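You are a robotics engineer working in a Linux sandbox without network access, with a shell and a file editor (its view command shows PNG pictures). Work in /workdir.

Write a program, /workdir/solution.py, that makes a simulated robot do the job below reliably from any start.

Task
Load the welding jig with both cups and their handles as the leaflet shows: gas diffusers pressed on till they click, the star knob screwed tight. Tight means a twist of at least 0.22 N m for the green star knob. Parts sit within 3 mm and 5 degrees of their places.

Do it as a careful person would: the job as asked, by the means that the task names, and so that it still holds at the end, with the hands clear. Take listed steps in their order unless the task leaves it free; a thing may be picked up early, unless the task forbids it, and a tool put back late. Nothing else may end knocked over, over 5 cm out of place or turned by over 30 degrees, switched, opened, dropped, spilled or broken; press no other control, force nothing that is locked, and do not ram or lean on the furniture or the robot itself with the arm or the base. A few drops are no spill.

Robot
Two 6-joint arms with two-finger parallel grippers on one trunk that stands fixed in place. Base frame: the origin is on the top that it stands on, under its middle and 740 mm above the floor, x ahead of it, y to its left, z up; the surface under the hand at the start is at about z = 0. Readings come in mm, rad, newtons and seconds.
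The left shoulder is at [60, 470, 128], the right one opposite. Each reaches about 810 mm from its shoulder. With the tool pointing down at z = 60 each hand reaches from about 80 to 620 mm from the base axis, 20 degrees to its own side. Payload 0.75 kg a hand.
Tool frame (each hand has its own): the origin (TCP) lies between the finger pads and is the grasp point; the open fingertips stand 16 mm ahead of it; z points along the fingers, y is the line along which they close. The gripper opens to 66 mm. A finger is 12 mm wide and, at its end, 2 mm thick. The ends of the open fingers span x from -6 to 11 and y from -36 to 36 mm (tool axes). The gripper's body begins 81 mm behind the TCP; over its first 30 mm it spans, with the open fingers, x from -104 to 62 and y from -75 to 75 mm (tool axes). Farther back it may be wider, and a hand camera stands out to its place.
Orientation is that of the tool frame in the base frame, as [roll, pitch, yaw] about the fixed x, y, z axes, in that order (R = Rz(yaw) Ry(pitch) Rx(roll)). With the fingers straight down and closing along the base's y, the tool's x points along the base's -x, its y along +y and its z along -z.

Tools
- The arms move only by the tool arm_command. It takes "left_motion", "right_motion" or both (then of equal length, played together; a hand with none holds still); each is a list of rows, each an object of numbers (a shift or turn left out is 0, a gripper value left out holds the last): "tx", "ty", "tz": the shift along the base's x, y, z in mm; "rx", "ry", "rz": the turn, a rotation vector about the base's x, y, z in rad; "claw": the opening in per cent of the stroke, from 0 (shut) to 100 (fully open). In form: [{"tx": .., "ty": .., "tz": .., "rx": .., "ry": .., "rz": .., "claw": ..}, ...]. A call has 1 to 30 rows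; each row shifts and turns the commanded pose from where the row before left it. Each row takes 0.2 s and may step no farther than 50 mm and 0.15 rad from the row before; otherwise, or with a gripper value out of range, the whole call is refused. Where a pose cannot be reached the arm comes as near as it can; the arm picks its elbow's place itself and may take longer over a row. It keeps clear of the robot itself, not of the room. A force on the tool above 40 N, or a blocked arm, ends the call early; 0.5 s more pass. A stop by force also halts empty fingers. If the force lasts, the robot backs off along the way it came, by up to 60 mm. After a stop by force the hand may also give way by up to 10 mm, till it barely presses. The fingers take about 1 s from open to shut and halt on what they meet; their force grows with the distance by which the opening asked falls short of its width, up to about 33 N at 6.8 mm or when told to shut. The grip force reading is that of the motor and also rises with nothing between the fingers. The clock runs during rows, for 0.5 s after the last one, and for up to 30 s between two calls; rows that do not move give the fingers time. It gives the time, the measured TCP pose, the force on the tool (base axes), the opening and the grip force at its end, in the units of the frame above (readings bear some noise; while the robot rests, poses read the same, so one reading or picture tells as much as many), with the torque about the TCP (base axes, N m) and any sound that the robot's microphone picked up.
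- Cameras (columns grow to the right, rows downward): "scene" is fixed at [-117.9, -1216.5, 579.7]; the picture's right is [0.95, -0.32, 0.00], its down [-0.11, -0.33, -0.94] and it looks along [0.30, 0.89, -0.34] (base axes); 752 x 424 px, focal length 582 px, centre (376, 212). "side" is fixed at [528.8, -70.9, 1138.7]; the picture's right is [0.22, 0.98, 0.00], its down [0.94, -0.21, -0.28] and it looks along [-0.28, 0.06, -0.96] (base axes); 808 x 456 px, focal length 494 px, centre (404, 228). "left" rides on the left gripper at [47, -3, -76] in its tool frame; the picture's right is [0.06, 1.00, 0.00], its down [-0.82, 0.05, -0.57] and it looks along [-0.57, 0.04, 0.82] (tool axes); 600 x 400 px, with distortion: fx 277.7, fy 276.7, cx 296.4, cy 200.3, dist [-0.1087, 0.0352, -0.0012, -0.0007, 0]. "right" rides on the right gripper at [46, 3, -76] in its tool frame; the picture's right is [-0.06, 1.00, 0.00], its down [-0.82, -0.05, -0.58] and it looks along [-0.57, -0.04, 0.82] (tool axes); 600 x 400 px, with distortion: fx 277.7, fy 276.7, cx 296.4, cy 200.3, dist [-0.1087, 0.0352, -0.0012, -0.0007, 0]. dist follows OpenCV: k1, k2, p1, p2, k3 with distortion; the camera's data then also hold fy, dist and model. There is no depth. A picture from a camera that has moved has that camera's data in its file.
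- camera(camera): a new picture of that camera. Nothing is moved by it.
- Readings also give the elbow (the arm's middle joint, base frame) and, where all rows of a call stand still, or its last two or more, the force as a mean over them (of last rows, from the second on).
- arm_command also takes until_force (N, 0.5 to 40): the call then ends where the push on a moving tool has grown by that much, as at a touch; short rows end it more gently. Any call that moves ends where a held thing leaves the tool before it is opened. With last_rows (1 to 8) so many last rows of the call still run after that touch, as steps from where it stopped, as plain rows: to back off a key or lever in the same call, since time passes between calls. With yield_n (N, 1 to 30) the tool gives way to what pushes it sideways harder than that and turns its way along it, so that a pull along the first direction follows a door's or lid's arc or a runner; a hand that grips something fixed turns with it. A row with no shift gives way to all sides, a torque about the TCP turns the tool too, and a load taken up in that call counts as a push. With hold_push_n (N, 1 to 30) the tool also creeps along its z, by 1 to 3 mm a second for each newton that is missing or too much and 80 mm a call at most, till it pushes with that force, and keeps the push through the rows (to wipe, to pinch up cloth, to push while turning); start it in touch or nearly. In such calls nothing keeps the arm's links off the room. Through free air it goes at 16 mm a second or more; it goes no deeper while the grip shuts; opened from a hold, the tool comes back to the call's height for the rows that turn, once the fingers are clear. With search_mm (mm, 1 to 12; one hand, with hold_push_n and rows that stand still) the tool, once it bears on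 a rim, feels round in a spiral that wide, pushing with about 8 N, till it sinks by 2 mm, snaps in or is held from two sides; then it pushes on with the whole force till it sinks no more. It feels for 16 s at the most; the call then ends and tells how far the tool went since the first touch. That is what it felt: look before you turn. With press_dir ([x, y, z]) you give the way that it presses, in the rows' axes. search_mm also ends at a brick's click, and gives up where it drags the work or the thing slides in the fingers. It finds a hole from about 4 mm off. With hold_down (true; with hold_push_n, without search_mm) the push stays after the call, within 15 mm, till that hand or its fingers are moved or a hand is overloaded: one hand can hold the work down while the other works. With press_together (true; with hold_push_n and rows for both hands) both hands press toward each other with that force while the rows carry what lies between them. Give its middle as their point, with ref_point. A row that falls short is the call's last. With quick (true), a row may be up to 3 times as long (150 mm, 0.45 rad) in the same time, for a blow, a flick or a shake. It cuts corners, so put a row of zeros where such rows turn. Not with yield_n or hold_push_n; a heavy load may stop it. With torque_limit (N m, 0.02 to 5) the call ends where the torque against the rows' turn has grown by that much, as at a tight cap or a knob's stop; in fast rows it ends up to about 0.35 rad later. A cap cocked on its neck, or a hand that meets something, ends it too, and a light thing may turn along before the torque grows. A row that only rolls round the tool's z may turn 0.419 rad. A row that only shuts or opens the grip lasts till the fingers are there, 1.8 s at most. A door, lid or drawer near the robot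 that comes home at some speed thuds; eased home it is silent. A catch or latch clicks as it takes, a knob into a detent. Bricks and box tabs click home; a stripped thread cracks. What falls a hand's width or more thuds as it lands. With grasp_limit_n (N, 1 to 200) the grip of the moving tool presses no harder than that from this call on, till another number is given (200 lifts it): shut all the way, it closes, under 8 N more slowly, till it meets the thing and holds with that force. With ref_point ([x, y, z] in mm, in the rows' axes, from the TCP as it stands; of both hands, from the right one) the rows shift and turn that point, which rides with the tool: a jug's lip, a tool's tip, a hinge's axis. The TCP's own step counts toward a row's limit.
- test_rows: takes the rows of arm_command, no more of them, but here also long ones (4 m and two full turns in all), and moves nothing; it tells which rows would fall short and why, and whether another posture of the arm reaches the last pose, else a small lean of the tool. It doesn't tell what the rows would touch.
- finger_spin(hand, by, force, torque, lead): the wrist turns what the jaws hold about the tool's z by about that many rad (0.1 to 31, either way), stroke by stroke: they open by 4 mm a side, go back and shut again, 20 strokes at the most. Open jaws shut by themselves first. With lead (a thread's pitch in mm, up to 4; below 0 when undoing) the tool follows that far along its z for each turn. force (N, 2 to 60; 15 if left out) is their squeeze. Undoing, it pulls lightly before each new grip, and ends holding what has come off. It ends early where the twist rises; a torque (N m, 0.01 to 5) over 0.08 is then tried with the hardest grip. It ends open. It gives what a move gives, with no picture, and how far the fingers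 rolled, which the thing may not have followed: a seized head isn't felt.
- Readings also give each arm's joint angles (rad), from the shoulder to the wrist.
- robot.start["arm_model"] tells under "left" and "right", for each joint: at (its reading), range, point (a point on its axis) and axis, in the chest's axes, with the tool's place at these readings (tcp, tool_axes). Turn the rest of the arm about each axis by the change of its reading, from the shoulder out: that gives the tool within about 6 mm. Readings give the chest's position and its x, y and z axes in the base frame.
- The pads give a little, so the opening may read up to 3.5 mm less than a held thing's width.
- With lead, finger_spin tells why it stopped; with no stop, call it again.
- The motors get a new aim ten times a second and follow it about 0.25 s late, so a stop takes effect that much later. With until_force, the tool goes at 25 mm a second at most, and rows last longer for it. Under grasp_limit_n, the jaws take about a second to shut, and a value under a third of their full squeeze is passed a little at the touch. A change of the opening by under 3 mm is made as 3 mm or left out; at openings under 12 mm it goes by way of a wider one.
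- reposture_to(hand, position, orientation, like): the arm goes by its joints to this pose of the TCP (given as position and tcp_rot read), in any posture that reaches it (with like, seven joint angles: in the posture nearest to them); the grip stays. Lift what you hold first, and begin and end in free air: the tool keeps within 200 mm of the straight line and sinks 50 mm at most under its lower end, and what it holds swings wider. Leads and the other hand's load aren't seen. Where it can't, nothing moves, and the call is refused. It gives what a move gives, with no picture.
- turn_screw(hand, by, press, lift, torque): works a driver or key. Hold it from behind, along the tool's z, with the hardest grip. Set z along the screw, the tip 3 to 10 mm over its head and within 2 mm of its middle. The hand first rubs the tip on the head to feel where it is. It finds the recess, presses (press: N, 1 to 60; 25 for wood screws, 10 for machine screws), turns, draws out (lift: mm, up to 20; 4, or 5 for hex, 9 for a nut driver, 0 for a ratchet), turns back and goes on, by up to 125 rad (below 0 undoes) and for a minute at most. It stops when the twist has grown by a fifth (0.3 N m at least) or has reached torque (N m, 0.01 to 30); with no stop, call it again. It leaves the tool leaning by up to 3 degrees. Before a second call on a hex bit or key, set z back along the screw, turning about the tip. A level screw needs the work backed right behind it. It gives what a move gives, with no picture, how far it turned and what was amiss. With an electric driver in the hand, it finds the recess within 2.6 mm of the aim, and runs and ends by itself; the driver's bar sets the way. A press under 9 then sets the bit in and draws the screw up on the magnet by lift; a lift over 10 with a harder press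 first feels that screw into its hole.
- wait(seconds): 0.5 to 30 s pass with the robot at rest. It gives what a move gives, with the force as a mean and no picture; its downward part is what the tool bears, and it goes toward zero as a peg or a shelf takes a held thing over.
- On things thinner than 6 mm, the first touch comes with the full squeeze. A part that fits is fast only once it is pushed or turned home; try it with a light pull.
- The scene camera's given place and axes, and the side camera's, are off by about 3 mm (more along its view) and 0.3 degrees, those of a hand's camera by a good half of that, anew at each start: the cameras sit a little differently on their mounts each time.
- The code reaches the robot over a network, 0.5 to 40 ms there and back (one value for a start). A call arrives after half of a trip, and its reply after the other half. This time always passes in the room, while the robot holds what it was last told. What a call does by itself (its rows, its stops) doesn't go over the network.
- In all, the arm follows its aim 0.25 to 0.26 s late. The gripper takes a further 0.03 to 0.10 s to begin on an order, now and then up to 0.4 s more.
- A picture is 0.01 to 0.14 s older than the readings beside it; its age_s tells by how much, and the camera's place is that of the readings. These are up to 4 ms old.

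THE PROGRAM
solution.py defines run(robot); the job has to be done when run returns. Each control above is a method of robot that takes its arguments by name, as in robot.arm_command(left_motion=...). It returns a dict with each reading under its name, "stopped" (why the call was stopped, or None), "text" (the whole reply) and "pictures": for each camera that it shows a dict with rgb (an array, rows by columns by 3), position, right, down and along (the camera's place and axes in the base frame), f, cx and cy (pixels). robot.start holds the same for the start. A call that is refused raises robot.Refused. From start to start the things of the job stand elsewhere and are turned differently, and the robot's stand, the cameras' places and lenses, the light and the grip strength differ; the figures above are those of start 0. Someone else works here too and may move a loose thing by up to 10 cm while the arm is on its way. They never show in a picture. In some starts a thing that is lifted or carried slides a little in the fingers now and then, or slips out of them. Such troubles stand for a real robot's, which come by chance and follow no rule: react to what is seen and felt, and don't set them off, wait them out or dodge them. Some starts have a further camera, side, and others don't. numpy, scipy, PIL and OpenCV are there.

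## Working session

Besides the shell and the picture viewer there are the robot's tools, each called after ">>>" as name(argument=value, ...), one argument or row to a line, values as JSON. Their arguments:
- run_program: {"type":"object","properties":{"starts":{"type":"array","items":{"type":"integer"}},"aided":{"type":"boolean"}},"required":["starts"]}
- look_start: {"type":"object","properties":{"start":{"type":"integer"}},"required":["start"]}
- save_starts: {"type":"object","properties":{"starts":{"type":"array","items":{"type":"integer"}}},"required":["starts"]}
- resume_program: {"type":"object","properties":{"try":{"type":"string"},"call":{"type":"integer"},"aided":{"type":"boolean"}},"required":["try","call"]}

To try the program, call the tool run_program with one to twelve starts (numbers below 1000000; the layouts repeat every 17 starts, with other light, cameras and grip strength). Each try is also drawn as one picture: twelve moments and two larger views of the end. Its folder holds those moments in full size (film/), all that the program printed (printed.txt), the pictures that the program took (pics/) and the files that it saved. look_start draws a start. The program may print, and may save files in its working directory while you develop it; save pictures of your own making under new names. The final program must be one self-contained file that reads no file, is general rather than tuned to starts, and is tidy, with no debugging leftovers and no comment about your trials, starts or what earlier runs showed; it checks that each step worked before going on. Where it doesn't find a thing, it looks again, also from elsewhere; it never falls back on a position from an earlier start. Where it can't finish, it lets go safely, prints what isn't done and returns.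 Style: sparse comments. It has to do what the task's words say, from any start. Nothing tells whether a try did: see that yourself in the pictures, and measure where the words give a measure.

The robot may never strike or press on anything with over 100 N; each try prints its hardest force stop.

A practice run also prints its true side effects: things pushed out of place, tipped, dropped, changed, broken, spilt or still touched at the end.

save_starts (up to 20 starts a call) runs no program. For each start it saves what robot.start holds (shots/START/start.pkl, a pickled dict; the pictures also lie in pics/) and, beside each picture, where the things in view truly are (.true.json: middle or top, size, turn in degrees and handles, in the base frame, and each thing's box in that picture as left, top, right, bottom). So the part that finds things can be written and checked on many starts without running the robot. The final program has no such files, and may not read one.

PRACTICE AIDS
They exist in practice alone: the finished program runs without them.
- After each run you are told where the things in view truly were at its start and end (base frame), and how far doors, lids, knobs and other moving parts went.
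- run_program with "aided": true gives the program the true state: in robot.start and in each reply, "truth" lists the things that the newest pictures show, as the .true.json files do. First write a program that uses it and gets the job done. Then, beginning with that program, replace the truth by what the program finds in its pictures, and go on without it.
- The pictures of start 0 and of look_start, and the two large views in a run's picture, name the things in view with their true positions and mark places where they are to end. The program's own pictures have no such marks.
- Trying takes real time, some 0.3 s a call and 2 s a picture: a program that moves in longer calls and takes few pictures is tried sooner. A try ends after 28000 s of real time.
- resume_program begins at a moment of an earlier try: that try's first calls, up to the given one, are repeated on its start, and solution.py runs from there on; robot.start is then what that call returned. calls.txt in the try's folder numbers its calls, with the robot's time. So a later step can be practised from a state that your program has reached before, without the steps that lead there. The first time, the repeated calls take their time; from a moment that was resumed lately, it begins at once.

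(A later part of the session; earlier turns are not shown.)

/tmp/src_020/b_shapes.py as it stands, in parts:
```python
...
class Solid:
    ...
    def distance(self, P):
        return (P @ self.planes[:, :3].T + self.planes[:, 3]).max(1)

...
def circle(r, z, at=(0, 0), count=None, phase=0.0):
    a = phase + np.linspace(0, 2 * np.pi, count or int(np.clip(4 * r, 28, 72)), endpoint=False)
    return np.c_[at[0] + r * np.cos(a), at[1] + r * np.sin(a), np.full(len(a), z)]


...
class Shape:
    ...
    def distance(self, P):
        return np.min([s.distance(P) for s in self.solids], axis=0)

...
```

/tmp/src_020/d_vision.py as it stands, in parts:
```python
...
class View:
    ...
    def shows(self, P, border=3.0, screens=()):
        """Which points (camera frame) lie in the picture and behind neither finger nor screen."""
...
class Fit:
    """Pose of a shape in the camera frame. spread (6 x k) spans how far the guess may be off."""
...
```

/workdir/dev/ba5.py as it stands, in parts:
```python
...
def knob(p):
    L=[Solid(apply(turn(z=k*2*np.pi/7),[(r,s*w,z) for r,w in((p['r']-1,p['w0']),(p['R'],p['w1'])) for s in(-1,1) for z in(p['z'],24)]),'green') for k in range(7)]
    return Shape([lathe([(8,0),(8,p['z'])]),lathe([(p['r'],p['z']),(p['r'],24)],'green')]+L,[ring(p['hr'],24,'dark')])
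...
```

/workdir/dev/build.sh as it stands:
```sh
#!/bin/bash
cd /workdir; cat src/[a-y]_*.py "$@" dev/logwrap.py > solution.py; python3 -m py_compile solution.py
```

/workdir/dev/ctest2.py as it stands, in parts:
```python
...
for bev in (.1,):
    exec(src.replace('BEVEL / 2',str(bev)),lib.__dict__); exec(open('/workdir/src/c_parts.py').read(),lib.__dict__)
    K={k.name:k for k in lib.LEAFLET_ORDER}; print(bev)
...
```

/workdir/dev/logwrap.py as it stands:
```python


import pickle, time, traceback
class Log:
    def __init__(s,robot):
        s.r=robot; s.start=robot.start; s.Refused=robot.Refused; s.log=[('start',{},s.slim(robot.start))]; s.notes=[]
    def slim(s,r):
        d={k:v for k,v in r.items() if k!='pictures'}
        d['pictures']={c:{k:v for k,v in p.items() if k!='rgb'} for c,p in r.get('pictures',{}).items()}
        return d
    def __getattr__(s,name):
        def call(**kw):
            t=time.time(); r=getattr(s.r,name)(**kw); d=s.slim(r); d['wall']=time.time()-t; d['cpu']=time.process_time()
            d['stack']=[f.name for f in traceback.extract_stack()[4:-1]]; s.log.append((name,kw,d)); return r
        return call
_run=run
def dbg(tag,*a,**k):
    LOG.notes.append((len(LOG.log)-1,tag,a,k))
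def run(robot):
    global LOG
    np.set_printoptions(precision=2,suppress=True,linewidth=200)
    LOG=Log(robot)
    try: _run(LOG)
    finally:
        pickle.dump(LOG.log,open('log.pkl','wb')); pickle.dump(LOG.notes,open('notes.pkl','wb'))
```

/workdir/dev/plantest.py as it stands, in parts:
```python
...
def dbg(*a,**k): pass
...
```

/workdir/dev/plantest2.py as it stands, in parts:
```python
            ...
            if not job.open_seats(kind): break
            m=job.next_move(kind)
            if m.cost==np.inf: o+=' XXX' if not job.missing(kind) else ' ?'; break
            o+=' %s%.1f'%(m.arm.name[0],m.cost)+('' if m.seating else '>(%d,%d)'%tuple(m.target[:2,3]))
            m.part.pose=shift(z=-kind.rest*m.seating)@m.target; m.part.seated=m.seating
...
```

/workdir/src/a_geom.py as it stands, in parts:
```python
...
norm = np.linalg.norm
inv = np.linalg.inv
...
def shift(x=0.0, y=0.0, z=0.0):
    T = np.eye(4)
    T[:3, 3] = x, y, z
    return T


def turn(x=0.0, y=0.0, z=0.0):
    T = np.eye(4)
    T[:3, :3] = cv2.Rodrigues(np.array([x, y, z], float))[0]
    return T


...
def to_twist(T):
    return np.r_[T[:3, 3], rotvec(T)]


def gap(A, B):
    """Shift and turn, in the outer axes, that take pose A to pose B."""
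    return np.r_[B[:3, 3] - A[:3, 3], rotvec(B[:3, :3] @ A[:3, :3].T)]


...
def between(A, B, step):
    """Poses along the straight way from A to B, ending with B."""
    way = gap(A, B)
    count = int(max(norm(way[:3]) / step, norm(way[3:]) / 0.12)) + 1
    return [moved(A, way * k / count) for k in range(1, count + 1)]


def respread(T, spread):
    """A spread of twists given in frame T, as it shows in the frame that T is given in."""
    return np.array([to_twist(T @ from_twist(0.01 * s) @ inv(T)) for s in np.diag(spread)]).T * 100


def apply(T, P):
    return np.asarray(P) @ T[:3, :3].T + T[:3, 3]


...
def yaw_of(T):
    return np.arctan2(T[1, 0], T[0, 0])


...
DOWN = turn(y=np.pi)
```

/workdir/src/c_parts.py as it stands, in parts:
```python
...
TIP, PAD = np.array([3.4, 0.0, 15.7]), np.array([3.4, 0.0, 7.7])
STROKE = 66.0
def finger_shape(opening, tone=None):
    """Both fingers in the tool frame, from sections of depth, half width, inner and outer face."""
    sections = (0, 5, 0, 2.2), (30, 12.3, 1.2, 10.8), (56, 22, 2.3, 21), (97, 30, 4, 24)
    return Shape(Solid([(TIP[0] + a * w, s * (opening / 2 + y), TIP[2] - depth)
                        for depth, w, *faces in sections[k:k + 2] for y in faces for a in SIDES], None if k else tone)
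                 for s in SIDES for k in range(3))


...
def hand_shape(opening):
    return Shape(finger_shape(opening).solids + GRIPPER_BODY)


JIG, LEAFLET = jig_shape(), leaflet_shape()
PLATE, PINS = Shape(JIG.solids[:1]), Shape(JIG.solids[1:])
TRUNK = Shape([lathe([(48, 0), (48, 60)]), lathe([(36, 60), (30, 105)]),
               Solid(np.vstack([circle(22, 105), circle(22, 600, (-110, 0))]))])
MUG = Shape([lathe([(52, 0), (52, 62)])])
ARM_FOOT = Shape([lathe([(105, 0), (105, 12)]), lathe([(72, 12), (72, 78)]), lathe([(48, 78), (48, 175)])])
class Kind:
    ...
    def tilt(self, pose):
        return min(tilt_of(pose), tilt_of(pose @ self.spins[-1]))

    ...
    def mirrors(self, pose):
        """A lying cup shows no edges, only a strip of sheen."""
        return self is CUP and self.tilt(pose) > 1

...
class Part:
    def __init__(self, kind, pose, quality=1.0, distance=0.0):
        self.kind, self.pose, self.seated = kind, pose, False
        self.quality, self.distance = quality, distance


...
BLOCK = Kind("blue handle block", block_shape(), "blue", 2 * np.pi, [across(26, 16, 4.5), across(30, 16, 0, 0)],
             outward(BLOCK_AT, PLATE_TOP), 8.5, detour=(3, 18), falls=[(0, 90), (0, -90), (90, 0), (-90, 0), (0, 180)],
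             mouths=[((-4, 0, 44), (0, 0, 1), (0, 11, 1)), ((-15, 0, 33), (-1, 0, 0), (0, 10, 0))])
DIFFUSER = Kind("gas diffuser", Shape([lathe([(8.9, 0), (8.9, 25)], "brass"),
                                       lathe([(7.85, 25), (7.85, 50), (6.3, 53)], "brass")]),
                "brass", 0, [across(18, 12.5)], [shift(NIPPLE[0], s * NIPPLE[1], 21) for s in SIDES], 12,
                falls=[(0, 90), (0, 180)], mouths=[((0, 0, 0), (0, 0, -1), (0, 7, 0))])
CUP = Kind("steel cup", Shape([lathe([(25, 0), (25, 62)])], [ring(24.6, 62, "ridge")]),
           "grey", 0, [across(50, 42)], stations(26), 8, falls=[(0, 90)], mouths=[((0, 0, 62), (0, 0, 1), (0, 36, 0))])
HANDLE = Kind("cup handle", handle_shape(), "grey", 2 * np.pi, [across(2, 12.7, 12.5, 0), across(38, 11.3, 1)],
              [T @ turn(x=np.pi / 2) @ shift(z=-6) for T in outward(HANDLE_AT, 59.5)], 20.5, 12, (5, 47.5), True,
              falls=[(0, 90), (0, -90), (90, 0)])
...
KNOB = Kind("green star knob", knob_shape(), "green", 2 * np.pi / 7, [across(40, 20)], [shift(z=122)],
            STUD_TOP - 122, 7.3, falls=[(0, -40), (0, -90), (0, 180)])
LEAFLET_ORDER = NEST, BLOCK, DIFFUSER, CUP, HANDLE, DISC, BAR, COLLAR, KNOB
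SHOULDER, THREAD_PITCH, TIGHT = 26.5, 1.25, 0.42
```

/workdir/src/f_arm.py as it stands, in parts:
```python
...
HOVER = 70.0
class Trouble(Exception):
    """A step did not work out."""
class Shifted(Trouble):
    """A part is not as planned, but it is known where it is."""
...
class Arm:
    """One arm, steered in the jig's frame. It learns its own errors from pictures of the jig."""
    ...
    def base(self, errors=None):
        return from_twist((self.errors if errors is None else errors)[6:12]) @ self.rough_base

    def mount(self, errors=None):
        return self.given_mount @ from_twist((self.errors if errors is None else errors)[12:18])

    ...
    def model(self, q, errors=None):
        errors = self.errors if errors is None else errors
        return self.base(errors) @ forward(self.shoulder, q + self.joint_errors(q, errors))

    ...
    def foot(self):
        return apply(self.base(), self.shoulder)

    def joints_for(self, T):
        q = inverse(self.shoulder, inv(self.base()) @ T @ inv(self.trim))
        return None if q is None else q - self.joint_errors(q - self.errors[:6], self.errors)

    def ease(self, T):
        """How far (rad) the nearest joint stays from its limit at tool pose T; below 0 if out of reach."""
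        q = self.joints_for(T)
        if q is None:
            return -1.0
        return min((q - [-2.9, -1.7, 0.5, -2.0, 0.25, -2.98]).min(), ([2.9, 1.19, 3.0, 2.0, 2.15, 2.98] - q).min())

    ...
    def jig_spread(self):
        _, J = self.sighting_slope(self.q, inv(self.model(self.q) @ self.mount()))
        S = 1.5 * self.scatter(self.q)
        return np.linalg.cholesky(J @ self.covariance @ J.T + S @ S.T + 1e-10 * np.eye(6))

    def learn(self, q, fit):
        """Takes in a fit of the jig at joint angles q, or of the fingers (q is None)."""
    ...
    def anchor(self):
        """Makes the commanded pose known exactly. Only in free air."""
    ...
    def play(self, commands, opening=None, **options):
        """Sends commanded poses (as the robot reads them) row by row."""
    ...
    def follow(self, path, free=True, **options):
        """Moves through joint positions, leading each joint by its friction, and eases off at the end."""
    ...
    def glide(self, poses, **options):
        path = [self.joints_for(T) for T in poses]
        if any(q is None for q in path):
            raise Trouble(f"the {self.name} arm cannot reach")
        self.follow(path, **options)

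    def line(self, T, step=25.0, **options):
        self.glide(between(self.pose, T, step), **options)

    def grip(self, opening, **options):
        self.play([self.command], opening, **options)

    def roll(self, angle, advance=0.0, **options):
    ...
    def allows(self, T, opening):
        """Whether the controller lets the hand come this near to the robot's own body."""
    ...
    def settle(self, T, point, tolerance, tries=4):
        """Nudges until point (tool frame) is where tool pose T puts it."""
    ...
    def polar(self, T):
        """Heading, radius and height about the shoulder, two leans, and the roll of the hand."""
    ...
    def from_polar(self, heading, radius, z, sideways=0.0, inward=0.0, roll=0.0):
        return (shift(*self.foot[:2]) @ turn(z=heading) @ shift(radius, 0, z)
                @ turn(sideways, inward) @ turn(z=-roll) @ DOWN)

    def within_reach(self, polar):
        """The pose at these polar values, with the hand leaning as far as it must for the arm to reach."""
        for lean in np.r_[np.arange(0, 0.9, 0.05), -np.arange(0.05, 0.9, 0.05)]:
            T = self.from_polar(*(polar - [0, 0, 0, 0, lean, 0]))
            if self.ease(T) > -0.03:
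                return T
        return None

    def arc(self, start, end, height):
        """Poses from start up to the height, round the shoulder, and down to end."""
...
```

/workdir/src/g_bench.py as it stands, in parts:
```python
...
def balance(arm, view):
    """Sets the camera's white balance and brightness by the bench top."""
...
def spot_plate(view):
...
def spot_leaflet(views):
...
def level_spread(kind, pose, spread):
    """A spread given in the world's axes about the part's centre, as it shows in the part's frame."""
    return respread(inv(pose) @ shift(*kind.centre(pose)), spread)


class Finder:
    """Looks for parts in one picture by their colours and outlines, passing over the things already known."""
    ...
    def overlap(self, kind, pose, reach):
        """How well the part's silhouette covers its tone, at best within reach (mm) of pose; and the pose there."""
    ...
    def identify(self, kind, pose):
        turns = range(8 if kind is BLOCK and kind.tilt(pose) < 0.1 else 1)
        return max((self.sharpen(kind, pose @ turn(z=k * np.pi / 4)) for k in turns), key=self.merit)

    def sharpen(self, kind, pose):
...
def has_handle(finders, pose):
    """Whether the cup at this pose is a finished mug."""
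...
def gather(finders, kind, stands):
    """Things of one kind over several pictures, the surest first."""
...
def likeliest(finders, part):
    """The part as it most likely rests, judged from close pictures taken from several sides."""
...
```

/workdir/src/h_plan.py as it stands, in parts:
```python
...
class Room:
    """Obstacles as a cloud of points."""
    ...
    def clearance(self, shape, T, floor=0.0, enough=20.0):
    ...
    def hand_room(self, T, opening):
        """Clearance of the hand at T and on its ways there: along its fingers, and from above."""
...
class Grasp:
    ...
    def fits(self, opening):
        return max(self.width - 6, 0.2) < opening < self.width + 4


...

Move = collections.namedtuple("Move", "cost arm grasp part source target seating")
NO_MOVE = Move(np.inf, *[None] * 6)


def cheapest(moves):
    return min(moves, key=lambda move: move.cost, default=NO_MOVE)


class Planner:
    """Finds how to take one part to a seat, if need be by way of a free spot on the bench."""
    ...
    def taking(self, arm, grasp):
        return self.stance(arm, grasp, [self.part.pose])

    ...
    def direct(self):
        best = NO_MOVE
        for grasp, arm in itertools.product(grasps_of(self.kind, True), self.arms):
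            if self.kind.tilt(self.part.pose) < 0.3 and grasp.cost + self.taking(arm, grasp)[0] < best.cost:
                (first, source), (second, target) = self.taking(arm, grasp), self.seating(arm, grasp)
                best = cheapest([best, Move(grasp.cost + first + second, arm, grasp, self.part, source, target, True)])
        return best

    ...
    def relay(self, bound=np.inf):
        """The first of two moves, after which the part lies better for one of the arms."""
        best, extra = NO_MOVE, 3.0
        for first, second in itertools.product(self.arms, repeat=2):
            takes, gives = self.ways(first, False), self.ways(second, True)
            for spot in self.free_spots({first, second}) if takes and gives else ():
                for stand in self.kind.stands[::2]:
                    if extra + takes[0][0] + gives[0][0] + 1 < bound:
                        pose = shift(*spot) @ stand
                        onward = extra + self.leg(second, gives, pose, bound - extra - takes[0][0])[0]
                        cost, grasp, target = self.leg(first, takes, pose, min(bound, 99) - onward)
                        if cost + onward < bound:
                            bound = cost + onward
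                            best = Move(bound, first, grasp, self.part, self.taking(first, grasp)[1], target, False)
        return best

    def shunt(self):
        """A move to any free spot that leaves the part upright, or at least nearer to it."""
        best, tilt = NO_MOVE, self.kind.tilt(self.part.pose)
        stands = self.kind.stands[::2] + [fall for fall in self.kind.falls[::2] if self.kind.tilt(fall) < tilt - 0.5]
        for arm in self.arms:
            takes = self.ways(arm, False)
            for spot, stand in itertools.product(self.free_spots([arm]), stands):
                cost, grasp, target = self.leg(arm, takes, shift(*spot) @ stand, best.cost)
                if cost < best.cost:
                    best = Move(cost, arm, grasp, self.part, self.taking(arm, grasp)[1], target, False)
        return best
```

```bash
cd /workdir && cat > src/i_job.py <<'EOF'
# ---------------------------------------------------------------- the job

# heading, radius and height of the hand about the left shoulder
SURVEY = ((0.1, 200, 290), (-0.65, 200, 290), (-1.35, 200, 290), (-1.35, 390, 280), (-0.95, 430, 270),
          (-0.5, 400, 280), (-0.05, 390, 280))
PARKED = 0.0, 210, 290


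class Job:
    def __init__(self, robot):
        self.arms = [Arm(robot, name) for name in ("left", "right")]
        self.arm = self.arms[0]
        self.parts, self.scenery = [], []
        self.held = None
        self.tight = False

    # ---- surroundings

    def things(self, without=None):
        """(shape, pose) of all that is known to stand on the bench."""
        trunk = np.mean([arm.base()[:2, 3] for arm in self.arms], axis=0)
        return [(PLATE, np.eye(4)), (PINS, np.eye(4)), (TRUNK, shift(*trunk)),
                *((ARM_FOOT, shift(*arm.foot[:2])) for arm in self.arms), *self.scenery,
                *((part.kind.shape, part.pose) for part in self.parts if part is not without)]

    def screens(self, view, without=None):
        return [(part.kind.shape, inv(view.pose) @ part.pose) for part in self.parts if part is not without]

    def vacant(self, point):
        return all(shape.distance(apply(inv(T), [point]))[0] > 2 for shape, T in self.things() if shape is not PINS)

    def missing(self, kind):
        return len(kind.seats) - sum(part.kind is kind for part in self.parts)

    def open_seats(self, kind):
        taken = [part.pose for part in self.parts if part.kind is kind and part.seated]
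        return [seat for seat in kind.seats if all(norm(gap(seat, pose)[:2]) > 30 for pose in taken)]

    def nearest_arm(self, point):
        return min(self.arms, key=lambda arm: norm(arm.foot[:2] - point[:2]))

    # ---- moving about

    def travel(self, goal, opening=None):
        """Goes to the goal over the top of everything."""
        arm, room, start = self.arm, Room(self.things(self.held)), self.arm.pose
        bodies = [(hand_shape(round(max(arm.opening, opening or 0))), np.eye(4))]
        bodies += [(self.held.kind.shape, self.held.in_hand)] if self.held else []
        hang = max(T[2, 3] - apply(T @ at, shape.corners)[:, 2].min() for shape, at in bodies for T in (start, goal))
        for height in np.arange(85, 330, 20) + hang:
            path = arm.arc(start, goal, height)
            crossing = [T for T in path if T[2, 3] > height - 1]
            if all(room.clearance(shape, T @ at) > 17 for T in crossing for shape, at in bodies):
                break
        arm.glide(path, opening=opening)

    def park(self):
        self.arm.trim = np.eye(4)
        if norm(gap(self.arm.pose, self.arm.from_polar(*PARKED))[:3]) > 30:
            self.travel(self.arm.from_polar(*PARKED))

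    def use(self, arm):
        """One arm works at a time; the other one stays parked."""
        if arm is not self.arm:
            self.park()
        self.arm = arm
        return arm

    # ---- looking

    def look(self):
        """A picture whose pose is made exact by the jig, where that shows."""
        arm = self.arm
        arm.trim = np.eye(4)
        view = arm.look()
        if self.held:
            self.held.pose = arm.pose @ self.held.in_hand
        fit = Fit(view, JIG, inv(view.pose), arm.jig_spread(), self.screens(view), tries=600)
        dbg('jig', arm.name, fit.support, fit.length, to_twist(inv(arm.pose) @ inv(fit.pose) @ inv(arm.mount())))
        if fit.support > 0.75 and fit.length > 150:
            arm.learn(arm.q, fit)
            view.pose = inv(fit.pose)
            arm.trim = inv(arm.model(arm.q)) @ view.pose @ inv(arm.mount())
        dbg('view', view.pose, arm.gain, arm.level, arm.mount(), arm.opening, arm.base())
        return view

    def calibrate(self):
        """Finds the jig and looks at it in several postures, so that the arm learns its errors."""
        arm = self.arm
        for x, y, z in (255, 250, 280), (290, 170, 310), (220, 110, 310), (260, 310, 310):
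            self.face_jig(x, y, z)
            view = arm.look()
            balance(arm, view)
            view.pose = inv(arm.base()) @ view.pose
            arm.rough_base = inv(spot_plate(view))
            view = self.look()
            if arm.sightings:
                break
        else:
            raise Trouble("the jig is not to be seen")
        view.screens = []
        fingers = Fit(view, finger_shape(arm.opening, "any"), inv(arm.mount()), [1.5, 1.5, 2, 0.002, 0.002, 0.002])
        if fingers.support > 0.6:
            arm.learn(None, fingers)
        heading, radius = arm.polar(shift(0, arm.side * 110) @ DOWN)[:2]
        for z, inward, roll in (200, 0, 0), (200, 0, 1.3), (190, 0, -1.3), (150, -0.5, 0):
            goal = arm.within_reach(np.array([heading, radius + 80 * inward, z, 0, inward, roll * arm.side]))
            arm.glide(arm.arc(arm.pose, goal, 200))
            self.look()
        arm.glide(arm.arc(arm.pose, arm.from_polar(*PARKED), 200))

    def face_jig(self, x, y, z):
        arm = self.arm
        goal = arm.base() @ shift(x, arm.side * y, z) @ turn(z=-arm.side * np.pi / 2) @ DOWN
        if norm(gap(arm.pose, goal)[:3]) > 15:
            arm.glide(arm.arc(arm.pose, goal, 0))

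    def survey(self, roll=0.0):
        views = []
        for arm in map(self.use, self.arms):
            self.park()
            for heading, radius, z in SURVEY:
                goal = arm.within_reach(np.array([heading * arm.side, radius, z, 0, 0, roll * arm.side]))
                arm.glide(arm.arc(arm.pose, goal, 0), opening=STROKE)
                views.append(self.look())
                dbg('survey')
        return views

    def take_stock(self, views):
        """Notes the parts that show in these pictures, and the finished mugs as obstacles."""
        finders = [Finder(view, self.things()) for view in views]
        for kind in filter(self.missing, LEAFLET_ORDER):
            for part in gather(finders, kind, kind.stands):
                dbg('seen', kind.name, part.quality, part.pose)
                if not self.vacant(kind.centre(part.pose)):
                    continue
                if kind is CUP and has_handle(finders, part.pose):
                    self.scenery.append((MUG, part.pose))
                elif self.missing(kind) and part.quality > 0.45:
                    self.parts.append(part)

    def search(self, kind, point):
        """Looks for a lost part, first round the point and then all over the bench."""
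        def round_point(roll):
            arm = self.use(self.nearest_arm(point))
            heading, radius = arm.polar(shift(*point[:2]) @ DOWN)[:2]
            room = Room(self.things())
            for z in range(230, 331, 25):
                goal = arm.within_reach(np.array([heading, np.clip(radius - 30, 200, 430), z, 0, 0, roll]))
                if room.clearance(hand_shape(STROKE), goal) > 17:
                    break
            self.travel(goal, STROKE)
            return [self.look()]

        finders = []
        for step, (look, roll) in enumerate(itertools.product((round_point, self.survey), (0, 1.6, -1.6))):
            finders += [Finder(view, self.things()) for view in look(roll)]
            for part in gather(finders, kind, kind.stands + kind.falls)[:3]:
                dbg('seen', kind.name, part.quality, part.pose, float(kind.tilt(part.pose)))
                if kind.tilt(part.pose) > 0.3 or part.quality < 0.6:
                    part = self.examine(part) if step >= 2 or part.quality > 0.6 else None
                if part and self.vacant(kind.centre(part.pose)):
                    return self.parts.append(part)
        raise Trouble(f"a {kind.name} is nowhere to be seen")

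    def examine(self, part):
        """Finds out from four sides how a part lies; gives None if it is no such part."""
        centre, axis = part.kind.centre(part.pose), part.pose[:3, 2]
        arm, room, finders = self.use(self.nearest_arm(centre)), Room(self.things()), []
        for side in np.arctan2(axis[1], axis[0]) + np.arange(4) * np.pi / 2:
            for back, lean in itertools.product((140, 170, 200), (0.35, 0, -0.3)):
                T = (shift(*centre) @ turn(z=side) @ shift(back, 0, back) @ turn(y=lean) @ turn(z=np.pi) @ DOWN
                     @ shift(*-arm.mount()[:3, 3]))
                if T[2, 3] > 85 and arm.ease(T) > 0 and room.hand_room(T, STROKE) > 15 and arm.allows(T, STROKE):
                    self.travel(T, STROKE)
                    finders.append(Finder(self.look(), self.things()))
                    break
        part = likeliest(finders, part) if finders else part
        return part if part.quality > 0.35 else None

    def refit(self, view, part, pose, spread):
        fit = Fit(view, part.kind.shape, inv(view.pose) @ pose, spread, self.screens(view, part))
        dbg('fit', part.kind.name, fit.support, fit.length, fit.pose, gap(pose, view.pose @ fit.pose), fit.score)
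        return fit

    def locate(self, part):
        """Measures a loose part's pose anew from where the hand is."""
        view, kind, planned = self.look(), part.kind, part.pose
        finder, tipped = Finder(view, self.things(part)), kind.tilt(planned) > 0.03
        if kind.mirrors(planned):
            found = finder.sharpen(kind, planned)
            pose, support = found.pose, np.sqrt(found.quality)
        else:
            spread = [3, 3, 2.5, 0.04, 0.04, 0.1] if tipped else [3, 3, 2.5, 0.004, 0.004, 0.1 * bool(kind.period) + 1e-4]
            fit = max((self.refit(view, part, guess, level_spread(kind, guess, spread))
                       for guess in (planned, finder.overlap(kind, planned, 12)[1])), key=lambda fit: fit.score)
            pose, support = view.pose @ fit.pose, fit.support
        dbg('hover', kind.name, support, finder.overlap(kind, pose, 0)[0], finder.merit(Part(kind, pose, 0.0)), gap(planned, pose))
        if support < 0.45:
            raise Trouble(f"the {kind.name} does not lie where it did")
        if kind is BLOCK and not tipped:
            turned = finder.identify(kind, pose).pose
            pose = turned if norm(gap(pose, turned)[3:]) > 0.5 else pose
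        part.pose = pose
        if norm(gap(planned, pose)[:3]) > 18 or norm(gap(planned, pose)[3:]) > 0.3:
            raise Shifted(f"the {kind.name} lies otherwise than it seemed")

    def look_in_hand(self):
        """Measures how the part sits in the fingers; tells whether it was found there."""
        arm, part, view, best = self.arm, self.held, self.look(), None
        firm, loose = [1, 0.4, 1, 0.02, 0.04, 0.03], [3, 0.4, 3, 0.02, 0.16, 0.03]
        for slide, spread in [(0, firm)] + [(slide, loose) for slide in range(0, 31, 5)]:
            pose = shift(z=-slide) @ arm.pose @ part.in_hand
            fit = self.refit(view, part, pose, respread(inv(pose) @ arm.pose @ shift(*PAD), spread))
            merit = fit.support + 0.15 * (spread is firm)
            if best is None or merit > best[0]:
                best = merit, fit
            if best[0] > 0.9:
                break
        fit = best[1]
        dbg('inhand', part.kind.name, fit.support, gap(part.in_hand, arm.mount() @ fit.pose), arm.opening)
        if fit.support > 0.35:
            part.pose, part.in_hand = view.pose @ fit.pose, arm.mount() @ fit.pose
        return fit.support > 0.35

    def check_hold(self, move, slack):
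        part = move.part
        if not move.grasp.fits(self.arm.opening):
            raise Trouble(f"the {part.kind.name} has slipped out of the fingers")
        if not part.kind.mirrors(part.pose):
            found = self.look_in_hand()
            slip = to_twist(shift(*-PAD) @ part.in_hand @ move.grasp.pose @ shift(*PAD))
            if not found or norm(slip[:3]) > slack or norm(slip[3:]) > 0.2:
                raise Trouble(f"the {part.kind.name} has slid in the fingers")

    def inspect(self, part, seat):
        """Looks whether the part lies at its seat, and notes how well it sits there."""
        view, kind = self.look(), part.kind
        proud = KNOB.rest if kind is KNOB else 0.0
        guess = shift(z=proud / 2) @ seat
        fit = self.refit(view, part, guess, level_spread(kind, guess, [1.5, 1.5, 3, 0.04, 0.04, 0.04 + proud / 30]))
        if fit.support < 0.7:
            loose = self.refit(view, part, shift(z=4) @ guess, level_spread(kind, guess, [3, 3, 5, 0.15, 0.15, 0.1]))
            fit = loose if loose.support > fit.support + 0.15 else fit
        if fit.support < 0.35:
            return False
        pose = view.pose @ fit.pose
        off, turned = kind.centre(pose) - kind.centre(seat), gap(seat, pose)[3:]
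        dbg('check', kind.name, fit.support, np.r_[off, turned])
        straight = norm(turned[:2]) < 0.075 and (abs(turned[2]) < 0.075 or kind.period < 1)
        part.seated = straight and norm(off[:2]) < 2.5 and off[2] < proud + 2.8 and (kind is not DIFFUSER or part.snapped)
        part.pose = seat if part.seated and kind is not KNOB else pose
        return True

    # ---- taking a part and putting it down

    def pick(self, move):
        arm, part, grasp = self.use(move.arm), move.part, move.grasp
        part.pose, arm.sounds = move.source, ""
        self.travel(part.pose @ grasp.pose @ shift(z=-HOVER), grasp.opening)
        self.locate(part)
        T = part.pose @ grasp.pose
        near = (apply(part.pose, part.kind.shape.corners)[:, 2].max() + 14 - apply(T, TIP)[2]) / -T[2, 2]
        if near < HOVER - 15:
            arm.line(T @ shift(z=-near), step=15)
            self.locate(part)
            T = part.pose @ grasp.pose
        arm.line(shift(z=1.5) @ T, step=12)
        arm.settle(T, PAD, 1.2)
        arm.grip(0)
        dbg('grip', part.kind.name, arm.opening, gap(arm.pose, T))
        if not grasp.fits(arm.opening):
            raise Trouble(f"the {part.kind.name} is not between the fingers")
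        part.in_hand = inv(arm.pose) @ part.pose
        part.in_hand[1, 3] -= apply(part.in_hand @ grasp.pose, PAD)[1]
        self.held, part.origin = part, part.pose
        arm.line(shift(z=25) @ arm.pose, step=12)
        self.check_hold(move, 7)

    def set_down(self, pose):
        arm, part = self.arm, self.held
        way = gap(arm.pose @ part.in_hand, pose)
        if norm(way[:2]) > 15 or norm(way[3:]) > 0.3:
            self.travel(shift(z=35) @ pose @ inv(part.in_hand))
            if not part.kind.mirrors(pose):
                self.look_in_hand()
            arm.line(shift(z=12) @ pose @ inv(part.in_hand), step=8)
        arm.line(shift(z=-1.5) @ pose @ inv(part.in_hand), step=4, free=False)
        part.pose = pose

    def let_go(self, move):
        arm = self.arm
        arm.grip(move.grasp.opening)
        self.held = None
        if move.part.kind is HANDLE and move.part.pose[2, 3] > 45:
            arm.line(shift(*(-18 * arm.pose[:2, 2])) @ arm.pose, step=4)
        arm.withdraw(HOVER - 5)

    # ---- seating it

    def insert(self, move):
        arm, part, kind = self.arm, move.part, move.part.kind

        def tool(height):
            return shift(z=height) @ move.seat @ inv(part.in_hand)

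        def height():
            return gap(move.seat, arm.pose @ part.in_hand)[2]

        def sink(aim, enough):
            arm.line(tool(aim), step=4, free=False)
            for radius in 0.8, 1.5, 2.2:
                dbg('sink', aim, gap(move.seat, arm.pose @ part.in_hand))
                if height() < enough:
                    break
                arm.glide([shift(*xyz) @ tool(aim) for xyz in circle(radius, 0, count=8)] + [tool(aim)], free=False)
            return height() < enough

        aside = shift(*move.seat[:3, 0] * kind.detour[0])
        self.travel(aside @ tool(max(kind.touch + 15, kind.detour[1] + 10)))
        self.check_hold(move, 30)
        arm.line(aside @ tool(kind.touch + 5), step=8)
        for _ in range(3):
            self.check_hold(move, 30)
            arm.settle(tool(kind.touch + 3), part.in_hand[:3, 3], 0.7)
            dbg('over', gap(move.seat, arm.pose @ part.in_hand))
            if sink(kind.touch - 5.5, kind.touch - 3):
                sink(kind.rest - 1.5, kind.rest + 2.5)
                self.look_in_hand()
                dbg('down', gap(move.seat, arm.pose @ part.in_hand))
                if height() < kind.touch - 3:
                    return
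            arm.line(shift(z=kind.touch + 6 - height()) @ arm.pose, step=4)
        raise Trouble(f"the {kind.name} does not go onto its seat")

    def press_home(self, move):
        """Grips the diffuser above its shoulder and pushes, ever harder, until it snaps."""
        arm = self.arm
        T = shift(z=SHOULDER - apply(move.grasp.pose, TIP)[2]) @ move.seat @ move.grasp.pose
        arm.grip(move.grasp.width + 6)
        self.held = None
        arm.line(shift(z=3) @ T, step=8)
        arm.settle(shift(z=2) @ T, PAD, 1.0)
        arm.grip(0)
        for push in range(8, 33, 4):
            if arm.clicked:
                break
            arm.load = -push
            arm.glide([shift(z=gap(T, arm.pose)[2]) @ T], free=False)
            dbg('press', push, gap(T, arm.pose), arm.reply[arm.name + '_ft_force'], arm.opening, arm.sounds)
        arm.load = 0
        arm.follow([arm.q], free=False)

    def tighten(self, knob):
        """Screws the knob down stroke by stroke until it resists with the twist TIGHT."""
        arm, seat = self.use(self.nearest_arm(np.zeros(2))), KNOB.seats[0]
        grips = [seat @ turn(z=yaw_of(knob.pose)) @ spin @ shift(z=26) @ DOWN for spin in KNOB.spins]
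        T = min(grips, key=lambda T: arm.joints_for(T)[5] if arm.ease(shift(z=40) @ T) > 0 else np.inf)
        self.travel(shift(z=40) @ T, 56)
        stroke = (2.9 - arm.q[5]) // KNOB.period * KNOB.period
        advance, height = stroke / (2 * np.pi) * THREAD_PITCH, gap(seat, knob.pose)[2]
        arm.line(shift(z=height) @ T, step=10)
        for _ in range(14):
            arm.settle(shift(z=max(height, 0)) @ T, np.zeros(3), 1.0)
            start = arm.q[5]
            arm.grip(0)
            whole = arm.roll(stroke, advance, torque_limit=0.2)
            dbg('stroke', whole, arm.q[5], arm.twist, arm.opening, height)
            while (not whole or arm.twist > 0.2) and arm.twist < TIGHT and arm.q[5] < 2.85 and arm.opening > 35:
                arm.roll(0.1)
                dbg('twist', arm.q[5], arm.twist, arm.opening)
            resists, turned = arm.twist >= TIGHT, arm.q[5] - start
            height -= advance * turned / stroke
            arm.grip(56)
            if resists or abs(turned - stroke) > 0.15:
                break
            arm.roll(-turned)
        arm.line(shift(z=45) @ arm.pose, step=10)
        seen = self.inspect(knob, seat @ turn(z=yaw_of(knob.pose) - turned))
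        self.tight = resists and seen and gap(seat, knob.pose)[2] < 2.5

    # ---- the whole of it

    def carry_out(self, move):
        part = move.part
        dbg('move', part.kind.name, move.arm.name, move.cost, move.seat is not None, move.grasp.pose, move.source, move.target)
        self.pick(move)
        if move.seat is None:
            self.set_down(move.target)
            return self.let_go(move)
        self.insert(move)
        if part.kind is DIFFUSER:
            self.press_home(move)
        self.let_go(move)
        part.snapped = self.arm.clicked
        if not self.inspect(part, move.seat):
            raise Trouble(f"the {part.kind.name} is not at its seat")

    def recover(self, move, known):
        """Puts the part back if it is still held, frees the hand, and finds out where the part is."""
        arm, part = self.arm, move.part
        arm.load, part.snapped = 0, arm.clicked
        for _ in range(3):
            if self.held and move.grasp.fits(arm.opening) and not known and not part.snapped:
                with contextlib.suppress(Trouble):
                    self.set_down(part.origin)
                    known = move.grasp.fits(arm.opening)
        point = apply(arm.pose, PAD)
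        self.let_go(move)
        arm.anchor()
        if not known and move.seat is not None and norm(point[:2] - move.seat[:2, 3]) < 30:
            known = self.inspect(part, move.seat)
        if not known:
            self.parts.remove(part)
            self.search(part.kind, point)

    def next_move(self, kind):
        def planner(part):
            return Planner(self.arms, Room(self.things(part)), part, self.open_seats(part.kind))

        loose = [part for part in self.parts if not part.seated]
        planners = [planner(part) for part in loose if part.kind is kind]
        move = cheapest(planner.direct() for planner in planners)
        if move.cost > 6:
            move = cheapest([move, *(planner.relay(move.cost) for planner in planners)])
        for wanted in (planner.part for planner in planners):
            for part in sorted(loose, key=lambda part: norm(gap(part.pose, wanted.pose)[:2]))[:3]:
                if move.cost == np.inf:
                    move = planner(part).shunt()
        if move.cost == np.inf:
            raise Trouble(f"found no way to take the {kind.name} to its seat")
        return move

    def load(self, kind):
        for _ in range(9 * len(kind.seats)):
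            if self.missing(kind):
                self.search(kind, np.zeros(2))
            move = self.next_move(kind)
            try:
                self.carry_out(move)
            except Trouble as trouble:
                print(trouble)
                dbg('trouble', str(trouble))
                self.recover(move, isinstance(trouble, Shifted))
            if not self.open_seats(kind):
                return
        raise Trouble(f"the {kind.name} would not be seated")

    def work(self):
        for self.arm in self.arms:
            self.arm.anchor()
            self.face_jig(255, 250, 280)
        for self.arm in self.arms:
            self.calibrate()
        views = self.survey()
        self.scenery.append((LEAFLET, spot_leaflet(views)))
        self.take_stock(views)
        if any(map(self.missing, LEAFLET_ORDER)):
            self.take_stock(views + self.survey(1.6))
        for kind in LEAFLET_ORDER:
            self.load(kind)
        for _ in range(5):
            if not self.tight:
                self.tighten(next(part for part in self.parts if part.kind is KNOB))

    def finish(self):
        with contextlib.suppress(Trouble):
            self.arm.load, self.held = 0, None
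            self.arm.grip(self.arm.opening + 10)
            self.park()
        undone = [f"{kind.name} not seated" for kind in LEAFLET_ORDER for _ in self.open_seats(kind)]
        undone += [] if self.tight else ["star knob not tight"]
        print("Not done: " + ", ".join(undone) if undone else "The jig is loaded and the knob is tight.")


def run(robot):
    job = Job(robot)
    try:
        job.work()
    except Trouble as trouble:
        print("Stopped:", trouble)
    job.finish()
EOF
python3 - <<'EOF'
import re
p='/workdir/src/h_plan.py'; s=open(p).read()
s=s.replace('''Move = collections.namedtuple("Move", "cost arm grasp part source target seating")
NO_MOVE = Move(np.inf, *[None] * 6)
''','''Move = collections.namedtuple("Move", "cost arm grasp part source target seat", defaults=[None] * 6)
NO_MOVE = Move(np.inf)
''')
s=s.replace('''                best = cheapest([best, Move(grasp.cost + first + second, arm, grasp, self.part, source, target, True)])
''','''                cost = grasp.cost + first + second
                if cost < best.cost:
                    best = Move(cost, arm, grasp, self.part, source, target, shift(z=-self.kind.rest) @ target)
''')
s=s.replace("self.taking(first, grasp)[1], target, False)","self.taking(first, grasp)[1], target)")
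s=s.replace("self.taking(arm, grasp)[1], target, False)","self.taking(arm, grasp)[1], target)")
open(p,'w').write(s)
p='/workdir/src/c_parts.py'; s=open(p).read()
s=s.replace('''        self.kind, self.pose, self.seated = kind, pose, False
        self.quality, self.distance = quality, distance
''','''        self.kind, self.pose, self.quality, self.distance = kind, pose, quality, distance
        self.seated = self.snapped = False
        self.in_hand = self.origin = None
''')
open(p,'w').write(s)
p='/workdir/src/f_arm.py'; s=open(p).read()
s=s.replace('''    def grip(self, opening, **options):
        self.play([self.command], opening, **options)
''','''    def withdraw(self, length):
        """Backs off along the fingers, as far as the arm reaches."""
        way = between(self.pose, self.pose @ shift(z=-length), 15)
        self.glide(list(itertools.takewhile(lambda T: self.ease(T) > -0.03, way)) or [self.pose])

    def grip(self, opening):
        self.play([self.command], opening)
''')
open(p,'w').write(s)
p='/workdir/src/g_bench.py'; s=open(p).read()
s="# ---------------------------------------------------------------- finding things on the bench\n\n"+s
open(p,'w').write(s)
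p='/workdir/dev/plantest2.py'; s=open(p).read()
s=s.replace("m.seating","(m.seat is not None)").replace("            m=job.next_move(kind)\n","            try: m=job.next_move(kind)\n            except Trouble: m=NO_MOVE\n")
open(p,'w').write(s)
EOF
cd dev; export OMP_NUM_THREADS=1; (python3 plantest2.py 0 1 2 3 4 5 6 7 8 > /tmp/p1.txt 2>&1 &) ; python3 plantest2.py 9 10 11 12 13 14 15 16; sleep 20; cat /tmp/p1.txt
```

```text
 9 ne: l1.0 r1.1 bl: r0.5 l4.3 di: r1.6 l1.7 cu: r0.1 l0.1 ha: r2.1 l5.4>(-189,139) r2.0 di: r0.0 l0.2 ba: r0.2 co: l1.8 kn: r0.0 0.52 16s
10 ne: r0.7 r4.1 bl: r0.3 r3.8 di: r1.6 l2.8 cu: r0.1 l0.8 ha: r2.1 l5.4>(-195,193) r2.0 di: r0.0 r2.1 ba: r1.8 co: r0.2 kn: r0.1 0.61 16s
11 ne: r0.8 l4.3>(-199,217) r1.3 bl: r0.2 r4.1 di: r1.6 l1.8 cu: r0.7 r1.5 ha: r3.4 l3.6 di: l0.7 r0.8 ba: r0.1 co: l1.8 kn: r0.0 0.65 19s
12 ne: r0.9 r3.4 bl: r0.6 l0.8 di: r1.7 l2.1 cu: l0.1 r0.8 ha: r3.4 l5.5>(130,330) l2.2 di: r0.0 l0.9 ba: r0.1 co: r0.2 kn: r0.0 0.57 15s
13 ne: r0.7 l4.3>(-194,62) r0.9 bl: r0.4 l3.9>(-178,191) r0.6 di: r1.6 l4.9>(-218,242) r1.9 cu: r0.1 l1.5 ha: l3.8 r5.4>(78,-238) r2.1 di: r0.0 r1.4 ba: l3.4 co: r1.6 kn: r0.1 0.67 20s
14 ne: l0.8 l2.3 bl: l0.2 r7.3>(-132,-130) l0.5 di: r1.7 l1.7 cu: r0.0 l0.1 ha: l3.4 r4.6 di: l0.0 r1.5 ba: l0.2 co: l0.3 kn: r0.8 0.61 15s
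15 ne: l0.8 r4.0>(-146,-39) l0.9 bl: r0.8 l1.2 di: l1.7 r1.7 cu: l0.1 r0.8 ha: r2.2 l5.3>(126,220) l2.1 di: l0.0 r0.7 ba: r2.3 co: l0.3 kn: r2.1 0.65 25s
16 ne: l0.8 l2.0 bl: l0.2 r4.5>(-149,68) l0.7 di: r1.7 l1.7 cu: r0.0 l0.1 ha: l2.1 r4.7 di: r0.0 l0.0 ba: l0.1 co: l0.2 kn: r1.0 0.61 18s
 0 ne: r0.9 l1.0 bl: l1.9 r4.2 di: r1.6 l1.7 cu: l0.1 r0.1 ha: r2.1 l5.3>(-194,140) r2.0 di: r0.0 l0.3 ba: r1.8 co: l1.7 kn: r0.1 0.51 17s
 1 ne: r0.7 r1.1 bl: r0.2 l4.7>(-201,191) r0.9 di: r1.6 l2.6 cu: r0.1 l0.8 ha: r2.1 l5.4>(-193,191) r2.0 di: r0.0 r3.8 ba: r0.1 co: l2.5 kn: r0.1 0.61 15s
 2 ne: r1.0 l1.0 bl: l2.7 l8.0>(-146,188) l0.9 di: r1.7 l1.8 cu: l0.1 r0.1 ha: r3.1 l4.2 di: r0.0 l0.0 ba: r0.1 co: r4.2 kn: r0.1 0.51 18s
 3 ne: l1.0 r1.4 bl: r0.7 l0.7 di: r1.7 l1.9 cu: r0.1 l0.1 ha: l2.1 r4.1 di: r0.0 l0.0 ba: l0.2 co: l0.2 kn: r0.7 0.36 13s
 4 ne: l0.9 r4.3>(-157,39) l1.0 bl: r0.5 r4.3>(-157,39) l0.6 di: l1.7 r1.8 cu: r0.1 l0.1 ha: l2.2 r5.7>(-157,48) l2.1 di: l0.0 r0.0 ba: l0.2 co: l0.2 kn: r1.7 0.58 25s
 5 ne: r0.8 l4.0>(-151,26) r0.9 bl: r0.1 r0.7 di: r1.6 l1.8 cu: r0.1 l0.8 ha: l2.2 r3.6 di: r0.0 r0.7 ba: r0.2 co: l1.8 kn: l1.6 0.65 17s
 6 ne: r0.9 r2.4 bl: r0.5 l0.7 di: r1.7 l1.7 cu: l0.1 r0.1 ha: r2.1 l4.9 di: l0.0 r0.0 ba: r0.1 co: l0.9 kn: r0.1 0.58 12s
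 7 ne: r0.9 l4.2>(-207,161) r1.2 bl: l0.4 r2.6 di: r1.7 l1.8 cu: l0.1 r0.8 ha: r3.1 l5.4>(-191,141) r2.0 di: r0.0 l0.3 ba: r2.1 co: l1.8 kn: r0.0 0.52 18s
 8 ne: l0.9 r1.0 bl: l0.5 r2.4 di: r1.7 l1.7 cu: r0.1 l0.1 ha: l2.8 r5.4>(-194,-137) l2.0 di: l0.0 r0.2 ba: l0.2 co: l0.2 kn: r1.5 0.51 12s
```

```bash
cd /workdir && dev/build.sh
```

```text
(no output)
```

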